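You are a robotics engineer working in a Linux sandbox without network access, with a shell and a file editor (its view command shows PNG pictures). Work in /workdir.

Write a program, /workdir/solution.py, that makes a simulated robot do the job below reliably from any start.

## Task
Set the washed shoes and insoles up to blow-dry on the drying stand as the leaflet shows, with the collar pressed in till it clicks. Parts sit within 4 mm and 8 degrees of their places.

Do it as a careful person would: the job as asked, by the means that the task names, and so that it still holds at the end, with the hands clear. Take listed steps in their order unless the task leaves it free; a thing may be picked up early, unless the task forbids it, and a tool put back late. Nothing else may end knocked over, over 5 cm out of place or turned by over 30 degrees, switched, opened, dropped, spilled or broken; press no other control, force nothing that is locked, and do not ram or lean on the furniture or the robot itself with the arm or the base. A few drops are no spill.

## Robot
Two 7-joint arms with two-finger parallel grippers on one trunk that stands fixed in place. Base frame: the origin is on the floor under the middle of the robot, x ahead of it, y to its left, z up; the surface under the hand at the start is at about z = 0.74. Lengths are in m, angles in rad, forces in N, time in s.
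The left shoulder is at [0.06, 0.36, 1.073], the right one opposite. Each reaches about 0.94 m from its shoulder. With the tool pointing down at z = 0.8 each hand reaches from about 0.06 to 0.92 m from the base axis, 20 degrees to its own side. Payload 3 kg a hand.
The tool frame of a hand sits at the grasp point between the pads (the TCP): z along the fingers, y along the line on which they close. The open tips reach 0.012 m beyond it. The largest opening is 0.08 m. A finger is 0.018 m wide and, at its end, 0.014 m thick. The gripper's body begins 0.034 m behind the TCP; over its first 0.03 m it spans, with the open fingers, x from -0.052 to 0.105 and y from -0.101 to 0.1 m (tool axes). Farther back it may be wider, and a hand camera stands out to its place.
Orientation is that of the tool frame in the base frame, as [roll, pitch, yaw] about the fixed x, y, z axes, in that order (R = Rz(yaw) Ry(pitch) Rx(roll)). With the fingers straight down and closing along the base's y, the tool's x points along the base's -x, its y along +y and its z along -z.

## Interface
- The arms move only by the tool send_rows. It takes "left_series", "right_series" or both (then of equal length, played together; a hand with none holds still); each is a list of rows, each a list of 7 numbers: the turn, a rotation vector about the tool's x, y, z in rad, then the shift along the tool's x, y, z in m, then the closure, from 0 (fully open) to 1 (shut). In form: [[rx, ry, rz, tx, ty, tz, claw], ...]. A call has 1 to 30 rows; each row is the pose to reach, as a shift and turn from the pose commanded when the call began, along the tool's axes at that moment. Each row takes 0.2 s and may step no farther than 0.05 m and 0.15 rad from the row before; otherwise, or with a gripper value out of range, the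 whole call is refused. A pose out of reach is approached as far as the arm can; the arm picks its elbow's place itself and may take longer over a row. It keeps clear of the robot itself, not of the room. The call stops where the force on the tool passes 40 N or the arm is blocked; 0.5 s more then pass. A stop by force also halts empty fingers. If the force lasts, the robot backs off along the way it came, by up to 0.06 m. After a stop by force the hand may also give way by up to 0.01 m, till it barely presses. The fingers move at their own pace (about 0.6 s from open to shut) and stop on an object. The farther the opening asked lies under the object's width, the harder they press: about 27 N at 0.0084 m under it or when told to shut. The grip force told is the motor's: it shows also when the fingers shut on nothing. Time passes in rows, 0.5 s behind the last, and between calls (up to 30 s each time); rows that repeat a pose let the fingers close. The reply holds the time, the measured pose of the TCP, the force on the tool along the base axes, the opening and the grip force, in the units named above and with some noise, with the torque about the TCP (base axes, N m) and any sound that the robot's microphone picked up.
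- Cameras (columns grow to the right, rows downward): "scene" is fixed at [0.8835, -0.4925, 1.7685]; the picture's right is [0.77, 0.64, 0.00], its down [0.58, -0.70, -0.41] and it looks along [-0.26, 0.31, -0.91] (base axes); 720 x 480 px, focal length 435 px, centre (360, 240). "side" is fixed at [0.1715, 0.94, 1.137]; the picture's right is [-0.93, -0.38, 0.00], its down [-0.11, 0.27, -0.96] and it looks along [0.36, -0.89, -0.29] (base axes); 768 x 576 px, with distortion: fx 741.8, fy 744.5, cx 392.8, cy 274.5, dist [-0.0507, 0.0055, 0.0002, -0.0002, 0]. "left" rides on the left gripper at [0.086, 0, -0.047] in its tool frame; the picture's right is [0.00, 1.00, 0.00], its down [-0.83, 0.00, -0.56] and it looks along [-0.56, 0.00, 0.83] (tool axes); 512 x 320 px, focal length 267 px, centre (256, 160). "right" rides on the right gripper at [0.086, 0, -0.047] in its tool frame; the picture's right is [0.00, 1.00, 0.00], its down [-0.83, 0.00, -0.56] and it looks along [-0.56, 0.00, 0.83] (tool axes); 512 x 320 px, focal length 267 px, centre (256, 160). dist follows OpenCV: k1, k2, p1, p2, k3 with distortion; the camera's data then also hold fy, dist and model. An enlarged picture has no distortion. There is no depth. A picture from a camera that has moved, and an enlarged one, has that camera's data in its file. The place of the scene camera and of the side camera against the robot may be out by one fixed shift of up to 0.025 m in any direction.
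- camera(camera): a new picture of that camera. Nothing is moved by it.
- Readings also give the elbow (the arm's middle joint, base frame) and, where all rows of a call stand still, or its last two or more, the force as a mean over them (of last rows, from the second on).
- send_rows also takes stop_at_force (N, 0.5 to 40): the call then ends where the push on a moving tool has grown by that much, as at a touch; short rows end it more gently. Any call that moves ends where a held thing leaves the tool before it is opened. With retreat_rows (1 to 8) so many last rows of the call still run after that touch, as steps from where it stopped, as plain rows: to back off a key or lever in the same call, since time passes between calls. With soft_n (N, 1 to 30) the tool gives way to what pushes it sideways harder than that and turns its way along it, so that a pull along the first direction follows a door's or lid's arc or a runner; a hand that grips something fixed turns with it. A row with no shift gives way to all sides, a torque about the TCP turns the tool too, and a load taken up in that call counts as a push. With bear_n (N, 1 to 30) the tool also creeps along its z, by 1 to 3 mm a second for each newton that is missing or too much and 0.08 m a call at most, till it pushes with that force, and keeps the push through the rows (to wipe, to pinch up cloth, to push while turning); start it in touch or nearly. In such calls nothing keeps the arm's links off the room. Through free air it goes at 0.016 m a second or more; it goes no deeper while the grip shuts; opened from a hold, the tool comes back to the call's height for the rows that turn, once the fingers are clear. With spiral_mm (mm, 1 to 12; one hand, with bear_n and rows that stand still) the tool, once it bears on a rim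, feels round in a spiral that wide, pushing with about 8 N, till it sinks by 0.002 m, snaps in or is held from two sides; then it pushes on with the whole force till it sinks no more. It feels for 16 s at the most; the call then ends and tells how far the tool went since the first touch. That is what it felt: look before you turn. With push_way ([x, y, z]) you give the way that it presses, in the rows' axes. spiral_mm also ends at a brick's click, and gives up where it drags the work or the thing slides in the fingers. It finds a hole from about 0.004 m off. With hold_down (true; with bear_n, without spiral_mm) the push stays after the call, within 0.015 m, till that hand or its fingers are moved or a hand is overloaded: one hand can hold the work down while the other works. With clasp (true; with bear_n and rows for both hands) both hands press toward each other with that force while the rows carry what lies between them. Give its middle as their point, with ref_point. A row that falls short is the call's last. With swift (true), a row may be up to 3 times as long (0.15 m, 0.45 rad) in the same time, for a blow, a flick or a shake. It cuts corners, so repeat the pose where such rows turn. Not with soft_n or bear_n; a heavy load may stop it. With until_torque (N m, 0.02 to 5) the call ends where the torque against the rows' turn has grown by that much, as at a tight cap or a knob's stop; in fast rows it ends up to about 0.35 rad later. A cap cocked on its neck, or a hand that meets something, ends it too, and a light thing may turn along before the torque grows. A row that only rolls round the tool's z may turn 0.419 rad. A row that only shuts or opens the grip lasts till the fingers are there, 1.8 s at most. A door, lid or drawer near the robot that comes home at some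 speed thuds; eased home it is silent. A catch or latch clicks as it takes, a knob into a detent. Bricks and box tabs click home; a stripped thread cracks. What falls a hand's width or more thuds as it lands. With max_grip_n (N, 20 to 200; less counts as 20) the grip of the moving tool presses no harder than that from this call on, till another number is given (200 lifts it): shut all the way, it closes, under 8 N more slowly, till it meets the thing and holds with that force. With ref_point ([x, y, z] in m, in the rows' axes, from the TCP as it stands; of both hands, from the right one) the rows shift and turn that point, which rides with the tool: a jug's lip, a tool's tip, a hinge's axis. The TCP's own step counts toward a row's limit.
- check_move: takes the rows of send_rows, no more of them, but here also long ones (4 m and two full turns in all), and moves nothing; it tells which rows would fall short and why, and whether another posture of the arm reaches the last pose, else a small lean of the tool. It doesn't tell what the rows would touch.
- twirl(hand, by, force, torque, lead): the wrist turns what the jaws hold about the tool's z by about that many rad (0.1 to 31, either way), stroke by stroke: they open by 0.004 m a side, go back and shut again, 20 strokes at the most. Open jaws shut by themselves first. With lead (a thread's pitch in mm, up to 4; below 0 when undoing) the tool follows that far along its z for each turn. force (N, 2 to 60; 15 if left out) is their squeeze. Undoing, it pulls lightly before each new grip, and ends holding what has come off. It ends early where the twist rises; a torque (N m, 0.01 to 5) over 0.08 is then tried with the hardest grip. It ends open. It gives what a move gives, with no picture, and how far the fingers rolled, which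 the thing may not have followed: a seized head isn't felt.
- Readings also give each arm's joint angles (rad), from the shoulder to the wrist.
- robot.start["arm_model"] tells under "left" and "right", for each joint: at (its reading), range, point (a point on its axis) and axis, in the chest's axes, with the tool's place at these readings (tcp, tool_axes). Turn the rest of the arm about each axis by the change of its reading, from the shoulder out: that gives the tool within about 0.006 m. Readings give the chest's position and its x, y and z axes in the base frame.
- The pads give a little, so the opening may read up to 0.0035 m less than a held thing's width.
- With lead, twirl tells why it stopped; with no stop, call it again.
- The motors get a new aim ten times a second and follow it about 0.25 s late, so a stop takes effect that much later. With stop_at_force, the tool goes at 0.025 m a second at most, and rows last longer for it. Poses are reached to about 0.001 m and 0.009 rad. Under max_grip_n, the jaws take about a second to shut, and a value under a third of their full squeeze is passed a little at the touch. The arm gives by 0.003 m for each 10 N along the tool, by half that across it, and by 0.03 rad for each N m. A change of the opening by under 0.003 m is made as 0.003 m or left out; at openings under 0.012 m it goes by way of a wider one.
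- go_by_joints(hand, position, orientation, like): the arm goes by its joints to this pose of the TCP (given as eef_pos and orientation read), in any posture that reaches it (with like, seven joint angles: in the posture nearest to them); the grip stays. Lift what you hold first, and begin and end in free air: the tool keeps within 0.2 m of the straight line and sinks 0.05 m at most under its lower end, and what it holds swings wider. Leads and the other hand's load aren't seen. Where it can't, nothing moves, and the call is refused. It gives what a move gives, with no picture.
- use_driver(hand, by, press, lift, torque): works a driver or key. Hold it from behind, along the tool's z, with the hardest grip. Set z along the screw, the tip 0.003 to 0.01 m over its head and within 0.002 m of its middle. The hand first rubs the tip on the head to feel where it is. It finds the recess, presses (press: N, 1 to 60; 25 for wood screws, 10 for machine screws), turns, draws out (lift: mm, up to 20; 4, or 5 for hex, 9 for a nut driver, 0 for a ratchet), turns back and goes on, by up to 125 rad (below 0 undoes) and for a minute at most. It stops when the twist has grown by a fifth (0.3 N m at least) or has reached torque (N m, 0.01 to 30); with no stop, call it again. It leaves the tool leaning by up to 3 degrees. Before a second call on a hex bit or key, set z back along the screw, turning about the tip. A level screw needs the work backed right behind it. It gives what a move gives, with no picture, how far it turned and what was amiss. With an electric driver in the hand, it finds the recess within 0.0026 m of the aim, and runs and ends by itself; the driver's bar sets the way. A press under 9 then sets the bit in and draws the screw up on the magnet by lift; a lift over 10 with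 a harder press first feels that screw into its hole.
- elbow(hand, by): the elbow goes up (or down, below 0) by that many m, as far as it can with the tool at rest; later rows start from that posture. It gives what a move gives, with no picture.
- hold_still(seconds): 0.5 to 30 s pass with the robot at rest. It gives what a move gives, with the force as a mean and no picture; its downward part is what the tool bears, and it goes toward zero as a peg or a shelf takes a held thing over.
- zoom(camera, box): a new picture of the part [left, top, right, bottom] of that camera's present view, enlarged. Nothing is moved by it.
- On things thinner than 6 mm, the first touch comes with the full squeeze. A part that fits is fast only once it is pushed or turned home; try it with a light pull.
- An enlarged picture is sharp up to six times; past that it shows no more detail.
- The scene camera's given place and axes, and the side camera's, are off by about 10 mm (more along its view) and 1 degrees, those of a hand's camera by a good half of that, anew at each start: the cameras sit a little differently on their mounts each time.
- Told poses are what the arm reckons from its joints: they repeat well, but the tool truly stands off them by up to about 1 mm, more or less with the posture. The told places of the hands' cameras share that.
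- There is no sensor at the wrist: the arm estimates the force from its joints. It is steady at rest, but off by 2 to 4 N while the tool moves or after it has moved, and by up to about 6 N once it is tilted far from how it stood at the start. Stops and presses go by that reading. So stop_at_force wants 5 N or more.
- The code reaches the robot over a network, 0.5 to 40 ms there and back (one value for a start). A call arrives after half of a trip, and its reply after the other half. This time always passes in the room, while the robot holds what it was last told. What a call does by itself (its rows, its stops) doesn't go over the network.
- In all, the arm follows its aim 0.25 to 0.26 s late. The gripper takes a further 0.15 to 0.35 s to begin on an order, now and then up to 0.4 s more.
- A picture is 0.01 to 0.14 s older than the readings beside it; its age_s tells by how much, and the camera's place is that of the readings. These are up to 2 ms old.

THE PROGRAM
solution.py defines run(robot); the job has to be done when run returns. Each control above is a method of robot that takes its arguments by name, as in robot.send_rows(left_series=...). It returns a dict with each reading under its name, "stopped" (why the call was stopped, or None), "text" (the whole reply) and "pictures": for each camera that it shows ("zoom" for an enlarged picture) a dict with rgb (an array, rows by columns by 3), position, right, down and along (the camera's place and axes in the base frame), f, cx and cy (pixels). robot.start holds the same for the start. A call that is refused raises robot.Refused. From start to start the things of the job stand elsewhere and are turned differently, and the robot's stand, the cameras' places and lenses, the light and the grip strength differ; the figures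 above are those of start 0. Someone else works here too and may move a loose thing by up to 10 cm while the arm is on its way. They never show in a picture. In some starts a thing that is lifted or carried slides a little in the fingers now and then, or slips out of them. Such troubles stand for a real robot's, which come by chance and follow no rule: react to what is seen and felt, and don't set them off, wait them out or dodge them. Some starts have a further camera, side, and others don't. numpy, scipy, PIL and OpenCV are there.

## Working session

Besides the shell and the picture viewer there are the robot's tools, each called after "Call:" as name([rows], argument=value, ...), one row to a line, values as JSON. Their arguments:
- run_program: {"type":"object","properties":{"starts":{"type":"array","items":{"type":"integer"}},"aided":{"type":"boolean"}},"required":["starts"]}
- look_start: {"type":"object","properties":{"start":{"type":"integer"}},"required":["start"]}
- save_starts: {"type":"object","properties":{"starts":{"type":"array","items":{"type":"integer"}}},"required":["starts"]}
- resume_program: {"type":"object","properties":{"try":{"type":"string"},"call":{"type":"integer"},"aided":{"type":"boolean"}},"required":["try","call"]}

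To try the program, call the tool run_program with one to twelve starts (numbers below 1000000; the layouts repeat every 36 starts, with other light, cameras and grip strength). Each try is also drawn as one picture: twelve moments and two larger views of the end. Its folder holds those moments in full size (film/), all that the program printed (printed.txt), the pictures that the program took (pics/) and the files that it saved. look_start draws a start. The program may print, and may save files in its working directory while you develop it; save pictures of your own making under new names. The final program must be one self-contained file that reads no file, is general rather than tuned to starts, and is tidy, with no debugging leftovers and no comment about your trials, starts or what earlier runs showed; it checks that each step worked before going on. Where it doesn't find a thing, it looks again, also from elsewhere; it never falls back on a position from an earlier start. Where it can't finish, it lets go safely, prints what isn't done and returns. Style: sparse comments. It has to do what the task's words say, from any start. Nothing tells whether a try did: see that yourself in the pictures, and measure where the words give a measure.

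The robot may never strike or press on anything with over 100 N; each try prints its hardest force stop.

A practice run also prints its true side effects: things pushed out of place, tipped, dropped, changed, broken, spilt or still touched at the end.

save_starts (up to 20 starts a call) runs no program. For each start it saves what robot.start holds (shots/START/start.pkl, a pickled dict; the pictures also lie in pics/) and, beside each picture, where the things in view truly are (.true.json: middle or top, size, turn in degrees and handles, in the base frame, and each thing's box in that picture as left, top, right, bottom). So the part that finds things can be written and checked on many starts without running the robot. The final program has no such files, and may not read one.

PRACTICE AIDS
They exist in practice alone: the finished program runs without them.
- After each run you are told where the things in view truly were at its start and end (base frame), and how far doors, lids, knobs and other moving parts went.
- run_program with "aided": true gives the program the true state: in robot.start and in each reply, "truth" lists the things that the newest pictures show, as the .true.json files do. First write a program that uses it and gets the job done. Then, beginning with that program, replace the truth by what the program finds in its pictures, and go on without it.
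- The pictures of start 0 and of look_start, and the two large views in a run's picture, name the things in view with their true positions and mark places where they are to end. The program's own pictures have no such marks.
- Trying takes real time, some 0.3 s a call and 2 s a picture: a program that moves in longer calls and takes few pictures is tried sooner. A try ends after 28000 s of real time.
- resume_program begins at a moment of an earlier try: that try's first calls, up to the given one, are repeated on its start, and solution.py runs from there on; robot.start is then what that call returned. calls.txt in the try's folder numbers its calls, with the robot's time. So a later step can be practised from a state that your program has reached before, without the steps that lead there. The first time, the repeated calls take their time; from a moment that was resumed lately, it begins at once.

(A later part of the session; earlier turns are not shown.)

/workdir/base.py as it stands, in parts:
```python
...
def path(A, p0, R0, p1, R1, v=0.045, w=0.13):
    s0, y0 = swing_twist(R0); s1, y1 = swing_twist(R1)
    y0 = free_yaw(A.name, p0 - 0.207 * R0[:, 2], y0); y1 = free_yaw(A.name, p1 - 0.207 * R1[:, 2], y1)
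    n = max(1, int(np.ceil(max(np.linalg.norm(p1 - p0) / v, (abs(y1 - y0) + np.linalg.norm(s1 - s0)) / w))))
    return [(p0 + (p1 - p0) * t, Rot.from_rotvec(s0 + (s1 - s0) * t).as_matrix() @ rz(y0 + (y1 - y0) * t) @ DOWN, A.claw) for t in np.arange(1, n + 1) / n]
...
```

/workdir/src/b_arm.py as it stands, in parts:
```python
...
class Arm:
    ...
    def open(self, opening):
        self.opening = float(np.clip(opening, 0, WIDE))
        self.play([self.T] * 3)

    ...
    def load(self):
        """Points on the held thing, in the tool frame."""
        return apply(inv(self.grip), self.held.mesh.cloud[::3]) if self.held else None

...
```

```bash
cd /workdir; sed -n '519,$p' runs/073_start232/log.txt | cut -c1-200 | grep -vE " fit (collar|leaflet|dryer holder|insole)" | head -120
```

```text
[947 1460s] plan dryer 33.1 2 Stop
[947 1460s] TAKE right dryer grasp [  0.   0.  65. -80.  90.   0.] opening 69.5 tool [ 444.8 -109.9   50.3   20.8  -26.4  -40.2]
[953 1476s]  fit dryer 1 q 0.87 [ 488.3 -146.    79.2  116.8    9.7 -124.9] moved 1.7 0.4
[955 1478s]  fit dryer 1 q 0.85 [ 488.  -146.3   79.2  116.8    9.7 -125.1] moved 0.5 0.2
[961 1486s]   open right 0 -> gap 51.5 F [ 1.   1.1 -2. ] q [ 0.71  0.36 -0.15  2.44 -2.12  0.29 -3.01]
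[961 1486s] PUT [ 510.9 -101.1   46.    -0.     0.    40. ] tool [ 510.7 -100.6  111.  -120.    90.     0. ] F [ 1.   1.1 -2. ]
[964 1492s] REFUSED go_by_joints it found no way there; nothing moved
[965 1494s]   SHORT ['right hand out of reach, approached as far as the arm can: row 3 (row 3: joint 5, 6 at its end (1 is at the shoulder); short by 0.003 m and 0.122 rad)']
[966 1494s]   SHORT ['right hand out of reach, approached as far as the arm can: row 1 (row 1: joint 5, 6 at its end (1 is at the shoulder); short by 0.004 m and 0.105 rad)']
[966 1494s] MISHAP the right arm did not get there: out of reach
[966 1494s] plan dryer 31.3 2 InHand
[966 1494s] PUT [ 510.9 -101.1   46.    -0.     0.    70. ] tool [ 510.4 -100.8  111.  -150.    90.     0. ] F [-0.8  0.4 -2.6]
[967 1498s]   SHORT ['right hand out of reach, approached as far as the arm can: row 3 (row 3: joint 5, 6 at its end (1 is at the shoulder); short by 0.003 m and 0.105 rad)']
[967 1498s] MISHAP the right arm did not get there: out of reach
[967 1498s] plan dryer 32.1 2 InHand
[967 1498s] PUT [ 510.9 -101.1   62.    -0.    -0.    25. ] tool [ 510.8 -100.5  127.  -105.    90.     0. ] F [ 0.   0.7 -2.6]
[968 1501s]   SHORT ['right hand out of reach, approached as far as the arm can: row 3 (row 3: joint 5, 6 at its end (1 is at the shoulder); short by 0.004 m and 0.105 rad)']
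[968 1501s] MISHAP the right arm did not get there: out of reach
[968 1501s] plan dryer 37.4 2 InHand
[968 1501s] PUT [ 510.9 -101.1   46.    -0.     0.    85. ] tool [ 510.4 -100.9  111.  -165.    90.     0. ] F [-0.1  0.2 -2.4]
[969 1504s]   SHORT ['right hand out of reach, approached as far as the arm can: row 3 (row 3: joint 5, 6 at its end (1 is at the shoulder); short by 0.003 m and 0.105 rad)']
[969 1504s] MISHAP the right arm did not get there: out of reach
[969 1504s] plan dryer 38.7 2 InHand
[970 1507s]   SHORT ['right hand out of reach, approached as far as the arm can: row 3 (row 3: joint 5, 6 at its end (1 is at the shoulder); short by 0.012 m and 0.017 rad)']
[971 1508s]   SHORT ['right hand out of reach, approached as far as the arm can: row 4 (row 4: joint 5, 6 at its end (1 is at the shoulder); short by 0.012 m and 0.017 rad)']
[972 1512s]   SHORT ['right hand out of reach, approached as far as the arm can: row 3 (row 3: joint 5, 6 at its end (1 is at the shoulder); short by 0.023 m and 0.017 rad)']
[974 1516s]   SHORT ['right hand out of reach, approached as far as the arm can: row 2 (row 2: joint 5, 7 at its end (1 is at the shoulder); short by 0.022 m and 0.017 rad)']
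[975 1519s]   SHORT ['right hand out of reach, approached as far as the arm can: row 14 (row 14: joint 5, 7 at its end (1 is at the shoulder); short by 0.005 m and 0.017 rad)']
[976 1521s]   rows {'stop_at_force': 7} F [-0.5 -0.3 -3.1] gap 0.0512 STOP stopped in row 7 (right hand): FORCE []
[977 1523s]   open right 65.2 -> gap 65.2 F [-0.5  0.5 -0.3] q [ 0.05  0.56  0.05  2.13 -2.85 -0.31 -3.66]
[978 1525s] MISHAP the dryer had to be set down
[979 1528s]   SHORT ['right hand out of reach, approached as far as the arm can: row 6 (row 6: joint 5, 6, 7 at its end (1 is at the shoulder); short by 0.007 m and 0.0 rad)']
[979 1528s] LOOK the right arm did not get there: out of reach
[980 1528s]   SHORT ['right hand out of reach, approached as far as the arm can: row 1 (row 1: joint 5, 6, 7 at its end (1 is at the shoulder); short by 0.006 m and 0.0 rad)']
[982 1529s]   SHORT ['right hand out of reach, approached as far as the arm can: row 1 (row 1: joint 5, 6, 7 at its end (1 is at the shoulder); short by 0.009 m and 0.017 rad)']
[982 1529s] LOOK the right arm did not get there: out of reach
[983 1530s]   SHORT ['right hand out of reach, approached as far as the arm can: row 1 (row 1: joint 5, 6, 7 at its end (1 is at the shoulder); short by 0.006 m and 0.0 rad)']
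[985 1531s]   SHORT ['right hand out of reach, approached as far as the arm can: row 1 (row 1: joint 5, 6, 7 at its end (1 is at the shoulder); short by 0.009 m and 0.017 rad)']
[985 1531s] LOOK the right arm did not get there: out of reach
[986 1532s]   SHORT ['right hand out of reach, approached as far as the arm can: row 1 (row 1: joint 5, 6, 7 at its end (1 is at the shoulder); short by 0.006 m and 0.0 rad)']
[987 1532s]  fit stand 3 q 0.74 [ 643.3 -112.1   -0.     0.     0.   175.1] moved 0.9 0.1
[987 1532s]  fit shoe 3 q 0.81 [708.6 -71.   12.    0.    0.  174.1] moved 3.8 0.3
[987 1532s]  fit shoe 3 q 0.88 [709.9 -70.2  12.    0.    0.  178.6] moved 6.1 4.5
[987 1532s]  fit spout 3 q 0.87 [615.8 -67.   55.1   0.5  -3.7 176.1] moved 2.7 1.2
[987 1532s]  fit shoe 3 q 0.74 [ 700.8 -160.6   12.     0.     0.   174.8] moved 1.0 0.1
[987 1532s]  fit spout 3 q 0.78 [ 605.1 -154.6   56.4    0.2   -4.5  177.6] moved 5.7 1.2
[987 1532s] find dryer 1.55 [ 552.  -249.5   20.    84.9    6.3  -72.1]
[988 1542s]   SHORT ['right hand out of reach, approached as far as the arm can: row 3 (row 3: joint 5, 6, 7 at its end (1 is at the shoulder); short by 0.013 m and 0.105 rad)']
[988 1542s] LOOK the right arm did not get there: out of reach
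[990 1543s]   SHORT ['right hand out of reach, approached as far as the arm can: row 3 (row 3: joint 5, 6, 7 at its end (1 is at the shoulder); short by 0.008 m and 0.122 rad)']
[990 1543s] LOOK the right arm did not get there: out of reach
[992 1544s]   SHORT ['right hand out of reach, approached as far as the arm can: row 3 (row 3: joint 5, 6, 7 at its end (1 is at the shoulder); short by 0.006 m and 0.122 rad)']
[992 1544s] LOOK the right arm did not get there: out of reach
[993 1544s] find dryer 1.57 [ 552.2 -249.3   20.1   84.9    6.2  -72.2]
[994 1552s]   SHORT ['right hand out of reach, approached as far as the arm can: row 3 (row 3: joint 5, 6, 7 at its end (1 is at the shoulder); short by 0.015 m and 0.105 rad)']
[994 1552s] LOOK the right arm did not get there: out of reach
[996 1553s]   SHORT ['right hand out of reach, approached as far as the arm can: row 3 (row 3: joint 5, 6, 7 at its end (1 is at the shoulder); short by 0.016 m and 0.105 rad)']
[996 1553s] LOOK the right arm did not get there: out of reach
[998 1554s]   SHORT ['right hand out of reach, approached as far as the arm can: row 3 (row 3: joint 5, 6, 7 at its end (1 is at the shoulder); short by 0.011 m and 0.122 rad)']
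[998 1554s] LOOK the right arm did not get there: out of reach
[999 1554s]  fit stand 3 q 0.73 [ 643.6 -111.9   -0.     0.     0.   175.1] moved 0.3 0.0
[999 1554s]  fit shoe 3 q 0.90 [709.4 -71.   12.    0.    0.  174. ] moved 1.5 4.6
[999 1554s]  fit spout 3 q 0.90 [616.4 -66.4  54.1   1.4  -4.7 175.6] moved 1.2 1.5
[999 1554s]  fit shoe 3 q 0.78 [ 700.4 -160.3   12.     0.     0.   174.8] moved 0.6 0.3
[999 1554s]  fit spout 3 q 0.81 [ 602.9 -156.3   57.6    1.2   -4.9  178.2] moved 2.9 0.5
[999 1554s]  fit dryer 3 q 0.91 [ 552.2 -249.4   20.2   85.     6.3  -72.2] moved 0.1 0.1
[999 1554s] plan shoe inf 0 []
[999 1554s] plan spout 12.2 1 Stop
[999 1554s] TAKE right spout grasp [  17.    0.   47.    0.    0. -180.] opening 40 tool [ 590.6 -154.2  105.5   -1.5    5.    -1.6]
[1000 1560s]   SHORT ['right hand out of reach, approached as far as the arm can: row 3 (row 3: joint 5, 6, 7 at its end (1 is at the shoulder); short by 0.028 m and 0.07 rad)']
[1000 1560s] MISHAP the right arm did not get there: out of reach
[1001 1562s]   SHORT ['right hand out of reach, approached as far as the arm can: row 4 (row 4: joint 5, 6 at its end (1 is at the shoulder); short by 0.018 m and 0.07 rad)']
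[1001 1562s] LOOK the right arm did not get there: out of reach
[1003 1564s]   SHORT ['right hand out of reach, approached as far as the arm can: row 5 (row 5: joint 5, 7 at its end (1 is at the shoulder); short by 0.008 m and 0.105 rad)']
[1003 1564s] LOOK the right arm did not get there: out of reach
[1005 1565s]   SHORT ['right hand out of reach, approached as far as the arm can: row 3 (row 3: joint 5, 7 at its end (1 is at the shoulder); short by 0.013 m and 0.105 rad)']
[1005 1565s] LOOK the right arm did not get there: out of reach
[1006 1565s]  fit stand 3 q 0.71 [ 643.4 -111.9   -0.     0.     0.   175.2] moved 0.2 0.0
[1006 1565s]  fit shoe 3 q 0.84 [708.7 -71.7  12.    0.    0.  174.6] moved 0.8 0.5
[1006 1565s]  fit spout 3 q 0.84 [616.5 -66.4  53.    2.6  -5.2 175.2] moved 1.1 1.3
[1006 1565s]  fit shoe 3 q 0.75 [ 701.1 -160.8   12.     0.     0.   175. ] moved 0.7 0.3
[1006 1565s]  fit spout 3 q 0.83 [ 604.8 -154.4   55.4    1.8   -5.5  178. ] moved 2.8 0.7
[1006 1565s]  fit dryer 3 q 0.86 [ 552.  -249.5   20.2   85.     6.2  -72.1] moved 0.2 0.1
[1007 1571s]   SHORT ['right hand out of reach, approached as far as the arm can: row 5 (row 5: joint 5, 6 at its end (1 is at the shoulder); short by 0.02 m and 0.087 rad)']
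[1007 1571s] LOOK the right arm did not get there: out of reach
[1009 1572s]   SHORT ['right hand out of reach, approached as far as the arm can: row 3 (row 3: joint 5, 6 at its end (1 is at the shoulder); short by 0.016 m and 0.087 rad)']
[1009 1572s] LOOK the right arm did not get there: out of reach
[1011 1573s]   SHORT ['right hand out of reach, approached as far as the arm can: row 3 (row 3: joint 5, 6 at its end (1 is at the shoulder); short by 0.011 m and 0.087 rad)']
[1011 1573s] LOOK the right arm did not get there: out of reach
[1012 1573s]  fit stand 3 q 0.80 [ 643.2 -112.2   -0.     0.     0.   175.1] moved 0.3 0.1
[1012 1573s]  fit shoe 3 q 0.75 [708.1 -72.9  12.    0.    0.  174.7] moved 1.4 0.1
[1012 1573s]  fit spout 3 q 0.79 [609.5 -70.6  57.3   1.3  -5.3 176.5] moved 9.3 1.9
[1012 1573s]  fit shoe 3 q 0.71 [ 701.5 -161.4   12.     0.     0.   175.1] moved 1.2 0.1
[1012 1573s]  fit spout 3 q 0.81 [ 600.9 -155.2   58.     1.1   -5.7  178.2] moved 4.6 0.8
[1012 1573s] plan spout 12.3 1 Stop
[1013 1578s]   SHORT ['right hand out of reach, approached as far as the arm can: row 3 (row 3: joint 5, 6 at its end (1 is at the shoulder); short by 0.01 m and 0.052 rad)']
[1013 1578s] MISHAP the right arm did not get there: out of reach
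[1014 1579s]   SHORT ['right hand out of reach, approached as far as the arm can: row 3 (row 3: joint 5, 6 at its end (1 is at the shoulder); short by 0.008 m and 0.052 rad)']
[1014 1579s] LOOK the right arm did not get there: out of reach
[1016 1580s]   SHORT ['right hand out of reach, approached as far as the arm can: row 3 (row 3: joint 5, 6 at its end (1 is at the shoulder); short by 0.006 m and 0.07 rad)']
[1016 1580s] LOOK the right arm did not get there: out of reach
[1018 1582s]   SHORT ['right hand out of reach, approached as far as the arm can: row 3 (row 3: joint 5, 6 at its end (1 is at the shoulder); short by 0.005 m and 0.07 rad)']
[1018 1582s] LOOK the right arm did not get there: out of reach
[1019 1582s]  fit stand 3 q 0.77 [ 643.4 -112.    -0.     0.     0.   175.1] moved 0.3 0.1
[1019 1582s]  fit shoe 3 q 0.78 [708.6 -73.6  12.    0.    0.  173.5] moved 1.0 1.3
[1019 1582s]  fit shoe 3 q 0.83 [708.3 -73.   12.    0.    0.  174. ] moved 4.8 0.6
[1019 1582s]  fit spout 3 q 0.83 [612.3 -70.5  56.3   2.8  -4.7 176.9] moved 3.9 2.1
[1019 1582s]  fit shoe 3 q 0.74 [ 701.6 -161.1   12.     0.     0.   174.9] moved 0.4 0.2
[1019 1582s]  fit spout 3 q 0.81 [ 602.8 -155.7   57.1    2.1   -5.3  177.9] moved 1.9 1.1
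[1020 1586s]   SHORT ['right hand out of reach, approached as far as the arm can: row 3 (row 3: joint 5, 6 at its end (1 is at the shoulder); short by 0.009 m and 0.052 rad)']
[1020 1586s] MISHAP the right arm did not get there: out of reach
[1021 1588s]   SHORT ['right hand out of reach, approached as far as the arm can: row 3 (row 3: joint 5, 6 at its end (1 is at the shoulder); short by 0.009 m and 0.052 rad)']
[1021 1588s] MISHAP the right arm did not get there: out of reach
[1022 1589s]   SHORT ['right hand out of reach, approached as far as the arm can: row 3 (row 3: joint 5, 6 at its end (1 is at the shoulder); short by 0.01 m and 0.052 rad)']
[1022 1589s] MISHAP the right arm did not get there: out of reach
[1023 1590s]   SHORT ['right hand out of reach, approached as far as the arm can: row 3 (row 3: joint 5, 6 at its end (1 is at the shoulder); short by 0.009 m and 0.052 rad)']
[1023 1590s] MISHAP the right arm did not get there: out of reach
[1024 1592s]   SHORT ['right hand out of reach, approached as far as the arm can: row 3 (row 3: joint 5, 6 at its end (1 is at the shoulder); short by 0.01 m and 0.052 rad)']
[1024 1592s] MISHAP the right arm did not get there: out of reach
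[1025 1593s]   SHORT ['right hand out of reach, approached as far as the arm can: row 3 (row 3: joint 5, 6 at its end (1 is at the shoulder); short by 0.01 m and 0.052 rad)']
```

```bash
cd /workdir; ls runs/073_start232/fit_{67,68,69,70}*dryer* ; python3 - <<'EOF'
import glob,cv2,numpy as np,os
fs=sorted(glob.glob('/workdir/runs/073_start232/fit_*dryer*'))
fs=[f for f in fs if 678<=int(os.path.basename(f)[4:7])<=710][:12]
ims=[]
for f in fs:
    im=cv2.resize(cv2.imread(f),(512,320)); cv2.putText(im,os.path.basename(f)[4:7],(5,20),0,0.6,(0,0,255),2); ims.append(im)
while len(ims)%3: ims.append(0*ims[0])
cv2.imwrite('/workdir/tmp/h1.png',np.vstack([np.hstack(ims[k:k+3]) for k in range(0,len(ims),3)]))
EOF
grep -E "^\[(68[0-9]|69[0-9]|70[0-9]) .*regrip" runs/073_start232/log.txt; python3 -c "
import pickle; d=pickle.load(open('shots/0/start.pkl','rb'))['arm_model']; print(d['left'].keys() if isinstance(d['left'],dict) else type(d['left'])); print(str(d['right'])[:900])"; cat runs/0{5,6,7}*/log.txt | grep -E "open (left|right) 0 " | sed 's/.*q \[//; s/\]//' | awk '{r=$5<0?-$5:$5; n++; if(r>1.5){print}} END{print n}' | tail -30
```

```text
runs/073_start232/fit_671_dryer.jpg
runs/073_start232/fit_678_dryer.jpg
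runs/073_start232/fit_684_dryer.jpg
runs/073_start232/fit_686_dryer.jpg
runs/073_start232/fit_692_dryer.jpg
runs/073_start232/fit_693_dryer.jpg
runs/073_start232/fit_699_dryer.jpg
runs/073_start232/fit_700_dryer.jpg
runs/073_start232/fit_704_dryer.jpg
runs/073_start232/fit_705_dryer.jpg
runs/073_start232/fit_708_dryer.jpg
runs/073_start232/fit_709_dryer.jpg
[684 1026s] regrip 0.29 0.92 [ 0.4  0.1 18.7  0.2  1.3 -0.3]
[692 1035s] regrip 0.75 0.96 [-0.3 -0.1 -0.4 -0.   1.1  0.2]
[699 1045s] regrip 0.78 0.94 [-0.4 -0.   0.  -0.1  1.6  0. ]
[704 1051s] regrip 0.78 0.97 [ 0.6 -0.  -0.3 -0.   1.  -0.1]
[708 1056s] regrip 0.8 0.95 [-0.2  0.  -0.  -0.1  1.4  0.1]
dict_keys(['at', 'range', 'point', 'axis', 'slides', 'tcp', 'tool_axes'])
{'at': [0.17401, 0.10053, 0.07697, 2.06664, -0.00925, 0.97424, 0.25517], 'range': [[-2.86234, 2.86234], [-1.72788, 1.72788], [-2.86234, 2.86234], [0.10472, 3.03687], [-2.86234, 2.86234], [-0.57596, 3.12414], [-3.64774, 2.07694]], 'point': [[0.06, -0.36, 0.0], [0.06, -0.36, 0.0], [0.0912, -0.3545, 0.3144], [0.1707, -0.3341, 0.3061], [0.5232, -0.2426, 0.1588], [0.5232, -0.2426, 0.1588], [0.6083, -0.2204, 0.0518]], 'axis': [[0.0, 0.0, 1.0], [-0.1732, 0.9849, 0.0], [0.0989, 0.0174, 0.9949], [-0.2481, 0.9687, 0.0077], [0.8005, 0.2095, -0.5615], [-0.2532, 0.9674, 0.0], [0.0004, 0.0001, -1.0]], 'slides': [False, False, False, False, False, False, False], 'tcp': [0.6084, -0.2203, -0.0482], 'tool_axes': [[-1.0, -0.0008, -0.0004], [-0.0008, 1.0, 0.0001], [0.0004, 0.0001, -1.0]]}
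 0.37  0.49  0.12  2.35  1.97 -0.04 -2.34
-0.09  0.49 -0.1   2.39  2.14  0.66  0.41
 0.61  0.69  0.18  2.09 -2.12  0.97 -0.58
0.22 0.29 0.17 2.35 1.82 1.15 0.19
-0.16  0.53  0.23  1.98  1.78  0.28 -2.19
-0.1   0.51  0.15  1.99  1.86  0.29 -2.22
 0.71  0.36 -0.15  2.44 -2.12  0.29 -3.01
1194
```

View /workdir/tmp/h1.png

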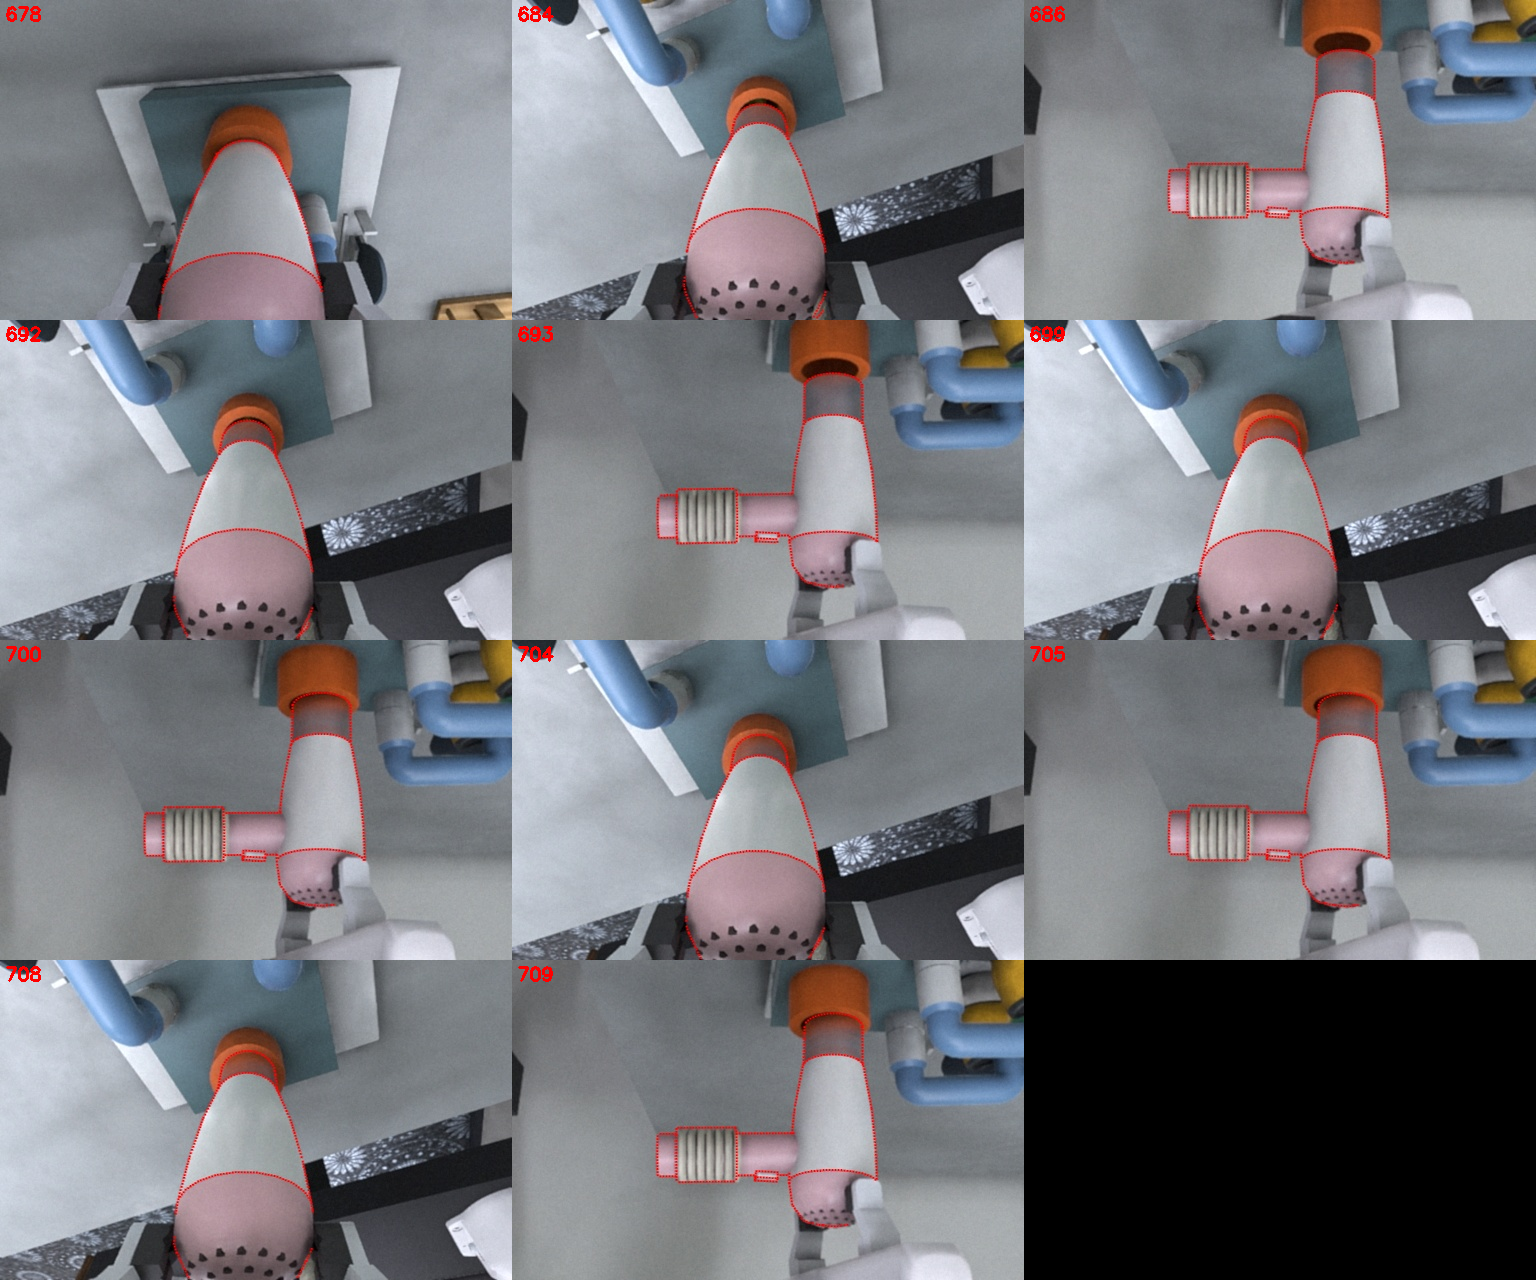

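```bash
cd /workdir && ls && wc -l src/* && cat src/b_arm.py
```

```text
bak
base.py
build.sh
exp1.py
pics
py
runs
shots
solution.py
src
start0
tmp
tools
   302 src/a_geometry.py
   199 src/b_arm.py
   173 src/c_vision.py
   171 src/d_things.py
   228 src/e_find.py
   339 src/f_plan.py
   900 src/g_job.py
   163 src/z_dev.py
  2475 total


# ---------------------------------------------------------------- arms

SHOULDER = {'left': np.array([60, 360, 333.0]), 'right': np.array([60, -360, 333.0])}
CAMERA = pose(np.transpose([[0, 1, 0], [-0.8271, 0, -0.5621], [-0.5621, 0, 0.8271]]), (86, 0, -47))
WIDE = 80


def posture(side, T):
    """Joint angles with the elbow up for tool poses T, with the wrist, the elbow and the wrist's distance."""
    x, z = T[..., :3, 0], T[..., :3, 2]
    wrist = hub = T[..., :3, 3] - 207 * z
    for _ in range(6):
        line = wrist - SHOULDER[side]
        way, span = unit(line), np.clip(length(line), 200, 719.3)
        left = unit(np.cross(UP, way))
        above = np.cross(way, left)
        dip = np.arccos((span ** 2 + 392.8 ** 2 - 326.6 ** 2) / (2 * span * 392.8)) + 0.2116
        forearm = way * np.cos(dip)[..., None] - above * np.sin(dip)[..., None]
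        bend = np.cross(forearm, z)
        bent_back = (dot(bend, left) < 0) & (dot(forearm, z) > 0.88)
        hinge = bend * np.where(bent_back, -1, 1)[..., None] + 0.15 * left
        hinge = unit(hinge - z * dot(hinge, z)[..., None])
        out = np.cross(z, hinge)
        wrist = hub - 88 * out
    rise = np.arccos((span ** 2 + 326.6 ** 2 - 392.8 ** 2) / (2 * span * 326.6))
    elbow = SHOULDER[side] + 326.6 * (way * np.cos(rise)[..., None] + above * np.sin(rise)[..., None])
    sign = 1 if side == 'right' else -1
    joints = np.stack([sign * np.arctan2(way[..., 1], way[..., 0]), np.arccos(way[..., 2]) - rise - 0.2554, 0 * dip,
                       dip + rise + 0.2554, sign * np.arctan2(dot(hinge, np.cross(forearm, left)), dot(hinge, left)),
                       np.arctan2(dot(forearm, out), dot(forearm, z)),
                       wrap(sign * np.arctan2(dot(x, hinge), -dot(x, out)) + 0.785) - 0.785], -1)
    return joints, wrist, elbow, length(wrist - SHOULDER[side])


def excess(value, easy, scale):
    return (np.maximum(value - easy, 0) / scale) ** 2


def strain(side, T, reach=715):
    """How awkward the tool poses are for the arm: 0 is easy, inf is out of reach."""
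    joints, wrist, _, span = posture(side, T)
    across, roll, bend, spin = joints[..., 0], abs(joints[..., 4]), joints[..., 5], abs(joints[..., 6] + 0.785)
    cost = (excess(span, 690, 14) + excess(spin, 2.1, 0.3) + excess(280, wrist[..., 0], 25) + excess(across, 0.95, 0.1)
            + 0.1 * spin + 0.5 * roll ** 2)
    fine = (span < reach) & (span > 270) & (wrist[..., 0] > 200) & (across < 1.25)
    return np.where(fine & (spin < 2.7) & (roll < 2.1) & (bend > -0.35) & (bend < 2.8), cost, np.inf)


def sweep(side, A, B):
    """Poses on the straight line from A to B that turn the hand the way its joints would."""
    ends = np.array([A, B])
    joints = posture(side, ends)[0]
    joints[:, ::2] *= 1 if side == 'right' else -1

    def blend(pair, steps):
        return np.linspace(pair[0], pair[1], steps + 1)

    def turns(steps):
        q = blend(joints, steps)
        R = Rotation.from_euler('ZY', np.c_[q[:, 0], q[:, 1] + q[:, 3]]) * Rotation.from_euler('ZYZ', q[:, 4:])
        errors = (R[[0, -1]].inv() * Rotation.from_matrix(ends[:, :3, :3])).as_rotvec()
        return R * Rotation.from_rotvec(blend(errors, steps))

    R = turns(20)
    steps = int(max(apart(A, B)[0] / 35, 20 * (R[:-1].inv() * R[1:]).magnitude().max() / 0.125)) + 1
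    return list(map(pose, turns(steps).as_matrix(), blend(ends[:, :3, 3], steps)))[1:]


def hand_boxes(opening):
    """The hand as boxes (low and high corner) in the tool frame; the fingers come first."""
    g = opening / 2
    finger = [((-9, g, -7), (9, g + 13.5, 12)), ((-10, g + 2, -17), (10, g + 19, -7)),
              ((-10.5, g + 3, -34), (10.5, g + 26, -17))]
    other = [((a[0], -b[1], a[2]), (b[0], -a[1], b[2])) for a, b in finger]
    return np.array([*finger, *other, ((-20, -101, -55), (20, 101, -34)), ((-32, -103, -100), (32, 103, -55)),
                     ((-53, -19, -82), (-20, 19, -43)), ((20, -24, -100), (112, 24, -35)),
                     ((-55, -55, -290), (55, 55, -100))], float)


def hand_corners(opening):
    boxes = hand_boxes(opening)
    return np.vstack([boxes[:, pick, (0, 1, 2)] for pick in itertools.product((0, 1), repeat=3)])


@functools.cache
def hand_mesh(opening):
    """The hand without its wrist, in the tool frame."""
    return Mesh(*[block(*(low + high)[:2] / 2, *(high - low)[:2] / 2, (low[2], high[2]), 'w')
                  for low, high in hand_boxes(opening)[:-1]])


def hand_gap(points, opening):
    """The least distance, up to 30 mm, from the hand to points given in the tool frame."""
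    points = points[(points[:, 2] < 42) & (points[:, 2] > -320) & (abs(points[:, 1]) < 133)
                    & (abs(points[:, 0] - 28) < 114)]
    gap = 30.0
    for low, high in hand_boxes(opening):
        outside = np.maximum(low - points, points - high)
        outside = outside[outside.max(1) < gap]
        if len(outside):
            gap = min(gap, (length(np.maximum(outside, 0)) + np.minimum(outside.max(1), 0)).min())
    return gap


class Arm:
    """grip is the tool's pose in the frame of the held thing; seen is the same as the hand's camera makes it out.

    width is the gap at which the fingers first held it.
    unsure tells that the other hand should look at it too, and strange that this hand did not recognise it.
    """

    def __init__(self, robot, side, sounds):
        self.robot, self.side, self.sounds, self.partner = robot, side, sounds, None
        self.mount, self.white, self.opening = np.eye(4), None, WIDE
        self.held = self.grasp = self.grip = self.seen = self.width = None
        self.unsure = self.strange = False
        self.read(robot.start)

    def read(self, reply, lost=False):
        side = self.side
        self.T = pose(Rotation.from_euler('xyz', reply[side + '_orientation']).as_matrix(),
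                      1000 * np.array(reply[side + '_eef_pos']) - TABLE)
        self.gap = 1000 * reply[side + '_finger_gap']
        self.force = np.array(reply[side + '_contact_force'])
        self.joints = np.array(reply[side + '_joint angles'])
        self.sounds += re.findall(r'\b(snap|pop)\b', reply['text'])
        if self.held:
            self.held.T = self.T @ inv(self.grip)
            if lost or not self.grips(self.grasp):
                thing, self.held = self.held, None
                raise Slip(f'the {thing.kind.name} slipped out of the fingers', thing)

    def play(self, poses, **options):
        """Runs through up to 30 poses and returns the reply."""
        steps = [untwist(inv(self.T) @ T) for T in poses[:30]]
        rows = [[*map(float, six[3:]), *map(float, six[:3] / 1000), 1 - self.opening / WIDE] for six in steps]
        reply = self.robot.send_rows(**{self.side + '_series': rows}, **options)
        self.read(reply, 'left the tool' in (reply['stopped'] or ''))
        self.partner.read(reply)
        return reply

    def follow(self, poses):
        """Runs through the poses and raises Mishap if that is cut short."""
        for start in range(0, len(poses), 26):
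            part = poses[start:start + 26]
            stopped = self.play(between(self.T, part[0], 45, 8) + part[1:])['stopped']
            if stopped or np.greater(apart(self.T, part[-1]), (24, 10)).any():
                raise Mishap(f'the {self.side} arm did not get there: {stopped or "out of reach"}')

    def line(self, T, step=20):
        self.follow(between(self.T, T, step, 6))

    def settle(self, T):
        for _ in range(3):
            distance, angle = apart(self.T, T)
            if distance < 0.3 and angle < 0.2:
                break
            self.follow(between(self.T, T, 10, 3) + [T])

    def feel(self, T, force, step=4):
        """Moves slowly towards T and tells whether it met something on the way."""
        return bool(self.play(between(self.T, T, step, 3), stop_at_force=force)['stopped'])

    def open(self, opening):
        self.opening = float(np.clip(opening, 0, WIDE))
        self.play([self.T] * 3)

    @property
    def load(self):
        """Points on the held thing, in the tool frame."""
        return apply(inv(self.grip), self.held.mesh.cloud[::3]) if self.held else None

    def grips(self, grasp):
        return self.gap > max(1.2, 0.7 * grasp.width - 2)

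    def unwind(self):
        """Brings the elbow, which drifts as the hand moves, back up."""
        with contextlib.suppress(self.robot.Refused):
            self.read(self.robot.go_by_joints(
                hand=self.side, position=((self.T[:3, 3] + TABLE) / 1000).tolist(),
                orientation=Rotation.from_matrix(self.T[:3, :3]).as_euler('xyz').tolist(),
                like=posture(self.side, self.T)[0].tolist()))

    def picture(self, thing=None, margin=15):
        """A picture of the hand's camera, enlarged to the thing if one is given."""
        if thing is not None:
            points = apply(inv(self.T @ self.mount @ CAMERA) @ thing.T, thing.mesh.vertices)
            depth = np.maximum(points[:, 2:], 20)
            pixels = np.clip(points[:, :2] / depth * 266.7, (-256, -160), (256, 160))
            low, high = pixels.min(0), pixels.max(0)
            half = max(((high - low) / 2 + margin * 266.7 / depth.mean()) / (1.6, 1)) * np.array([1.6, 1])
            if half[1] < 130:
                half = np.maximum(half, (64, 40))
                middle = np.clip((low + high) / 2 + (256, 160), half, (512, 320) - half)
                reply = self.robot.zoom(camera=self.side, box=np.r_[middle - half, middle + half].tolist())
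                return View(self, reply['pictures']['zoom'])
        return View(self, self.robot.camera(camera=self.side)['pictures'][self.side])
```

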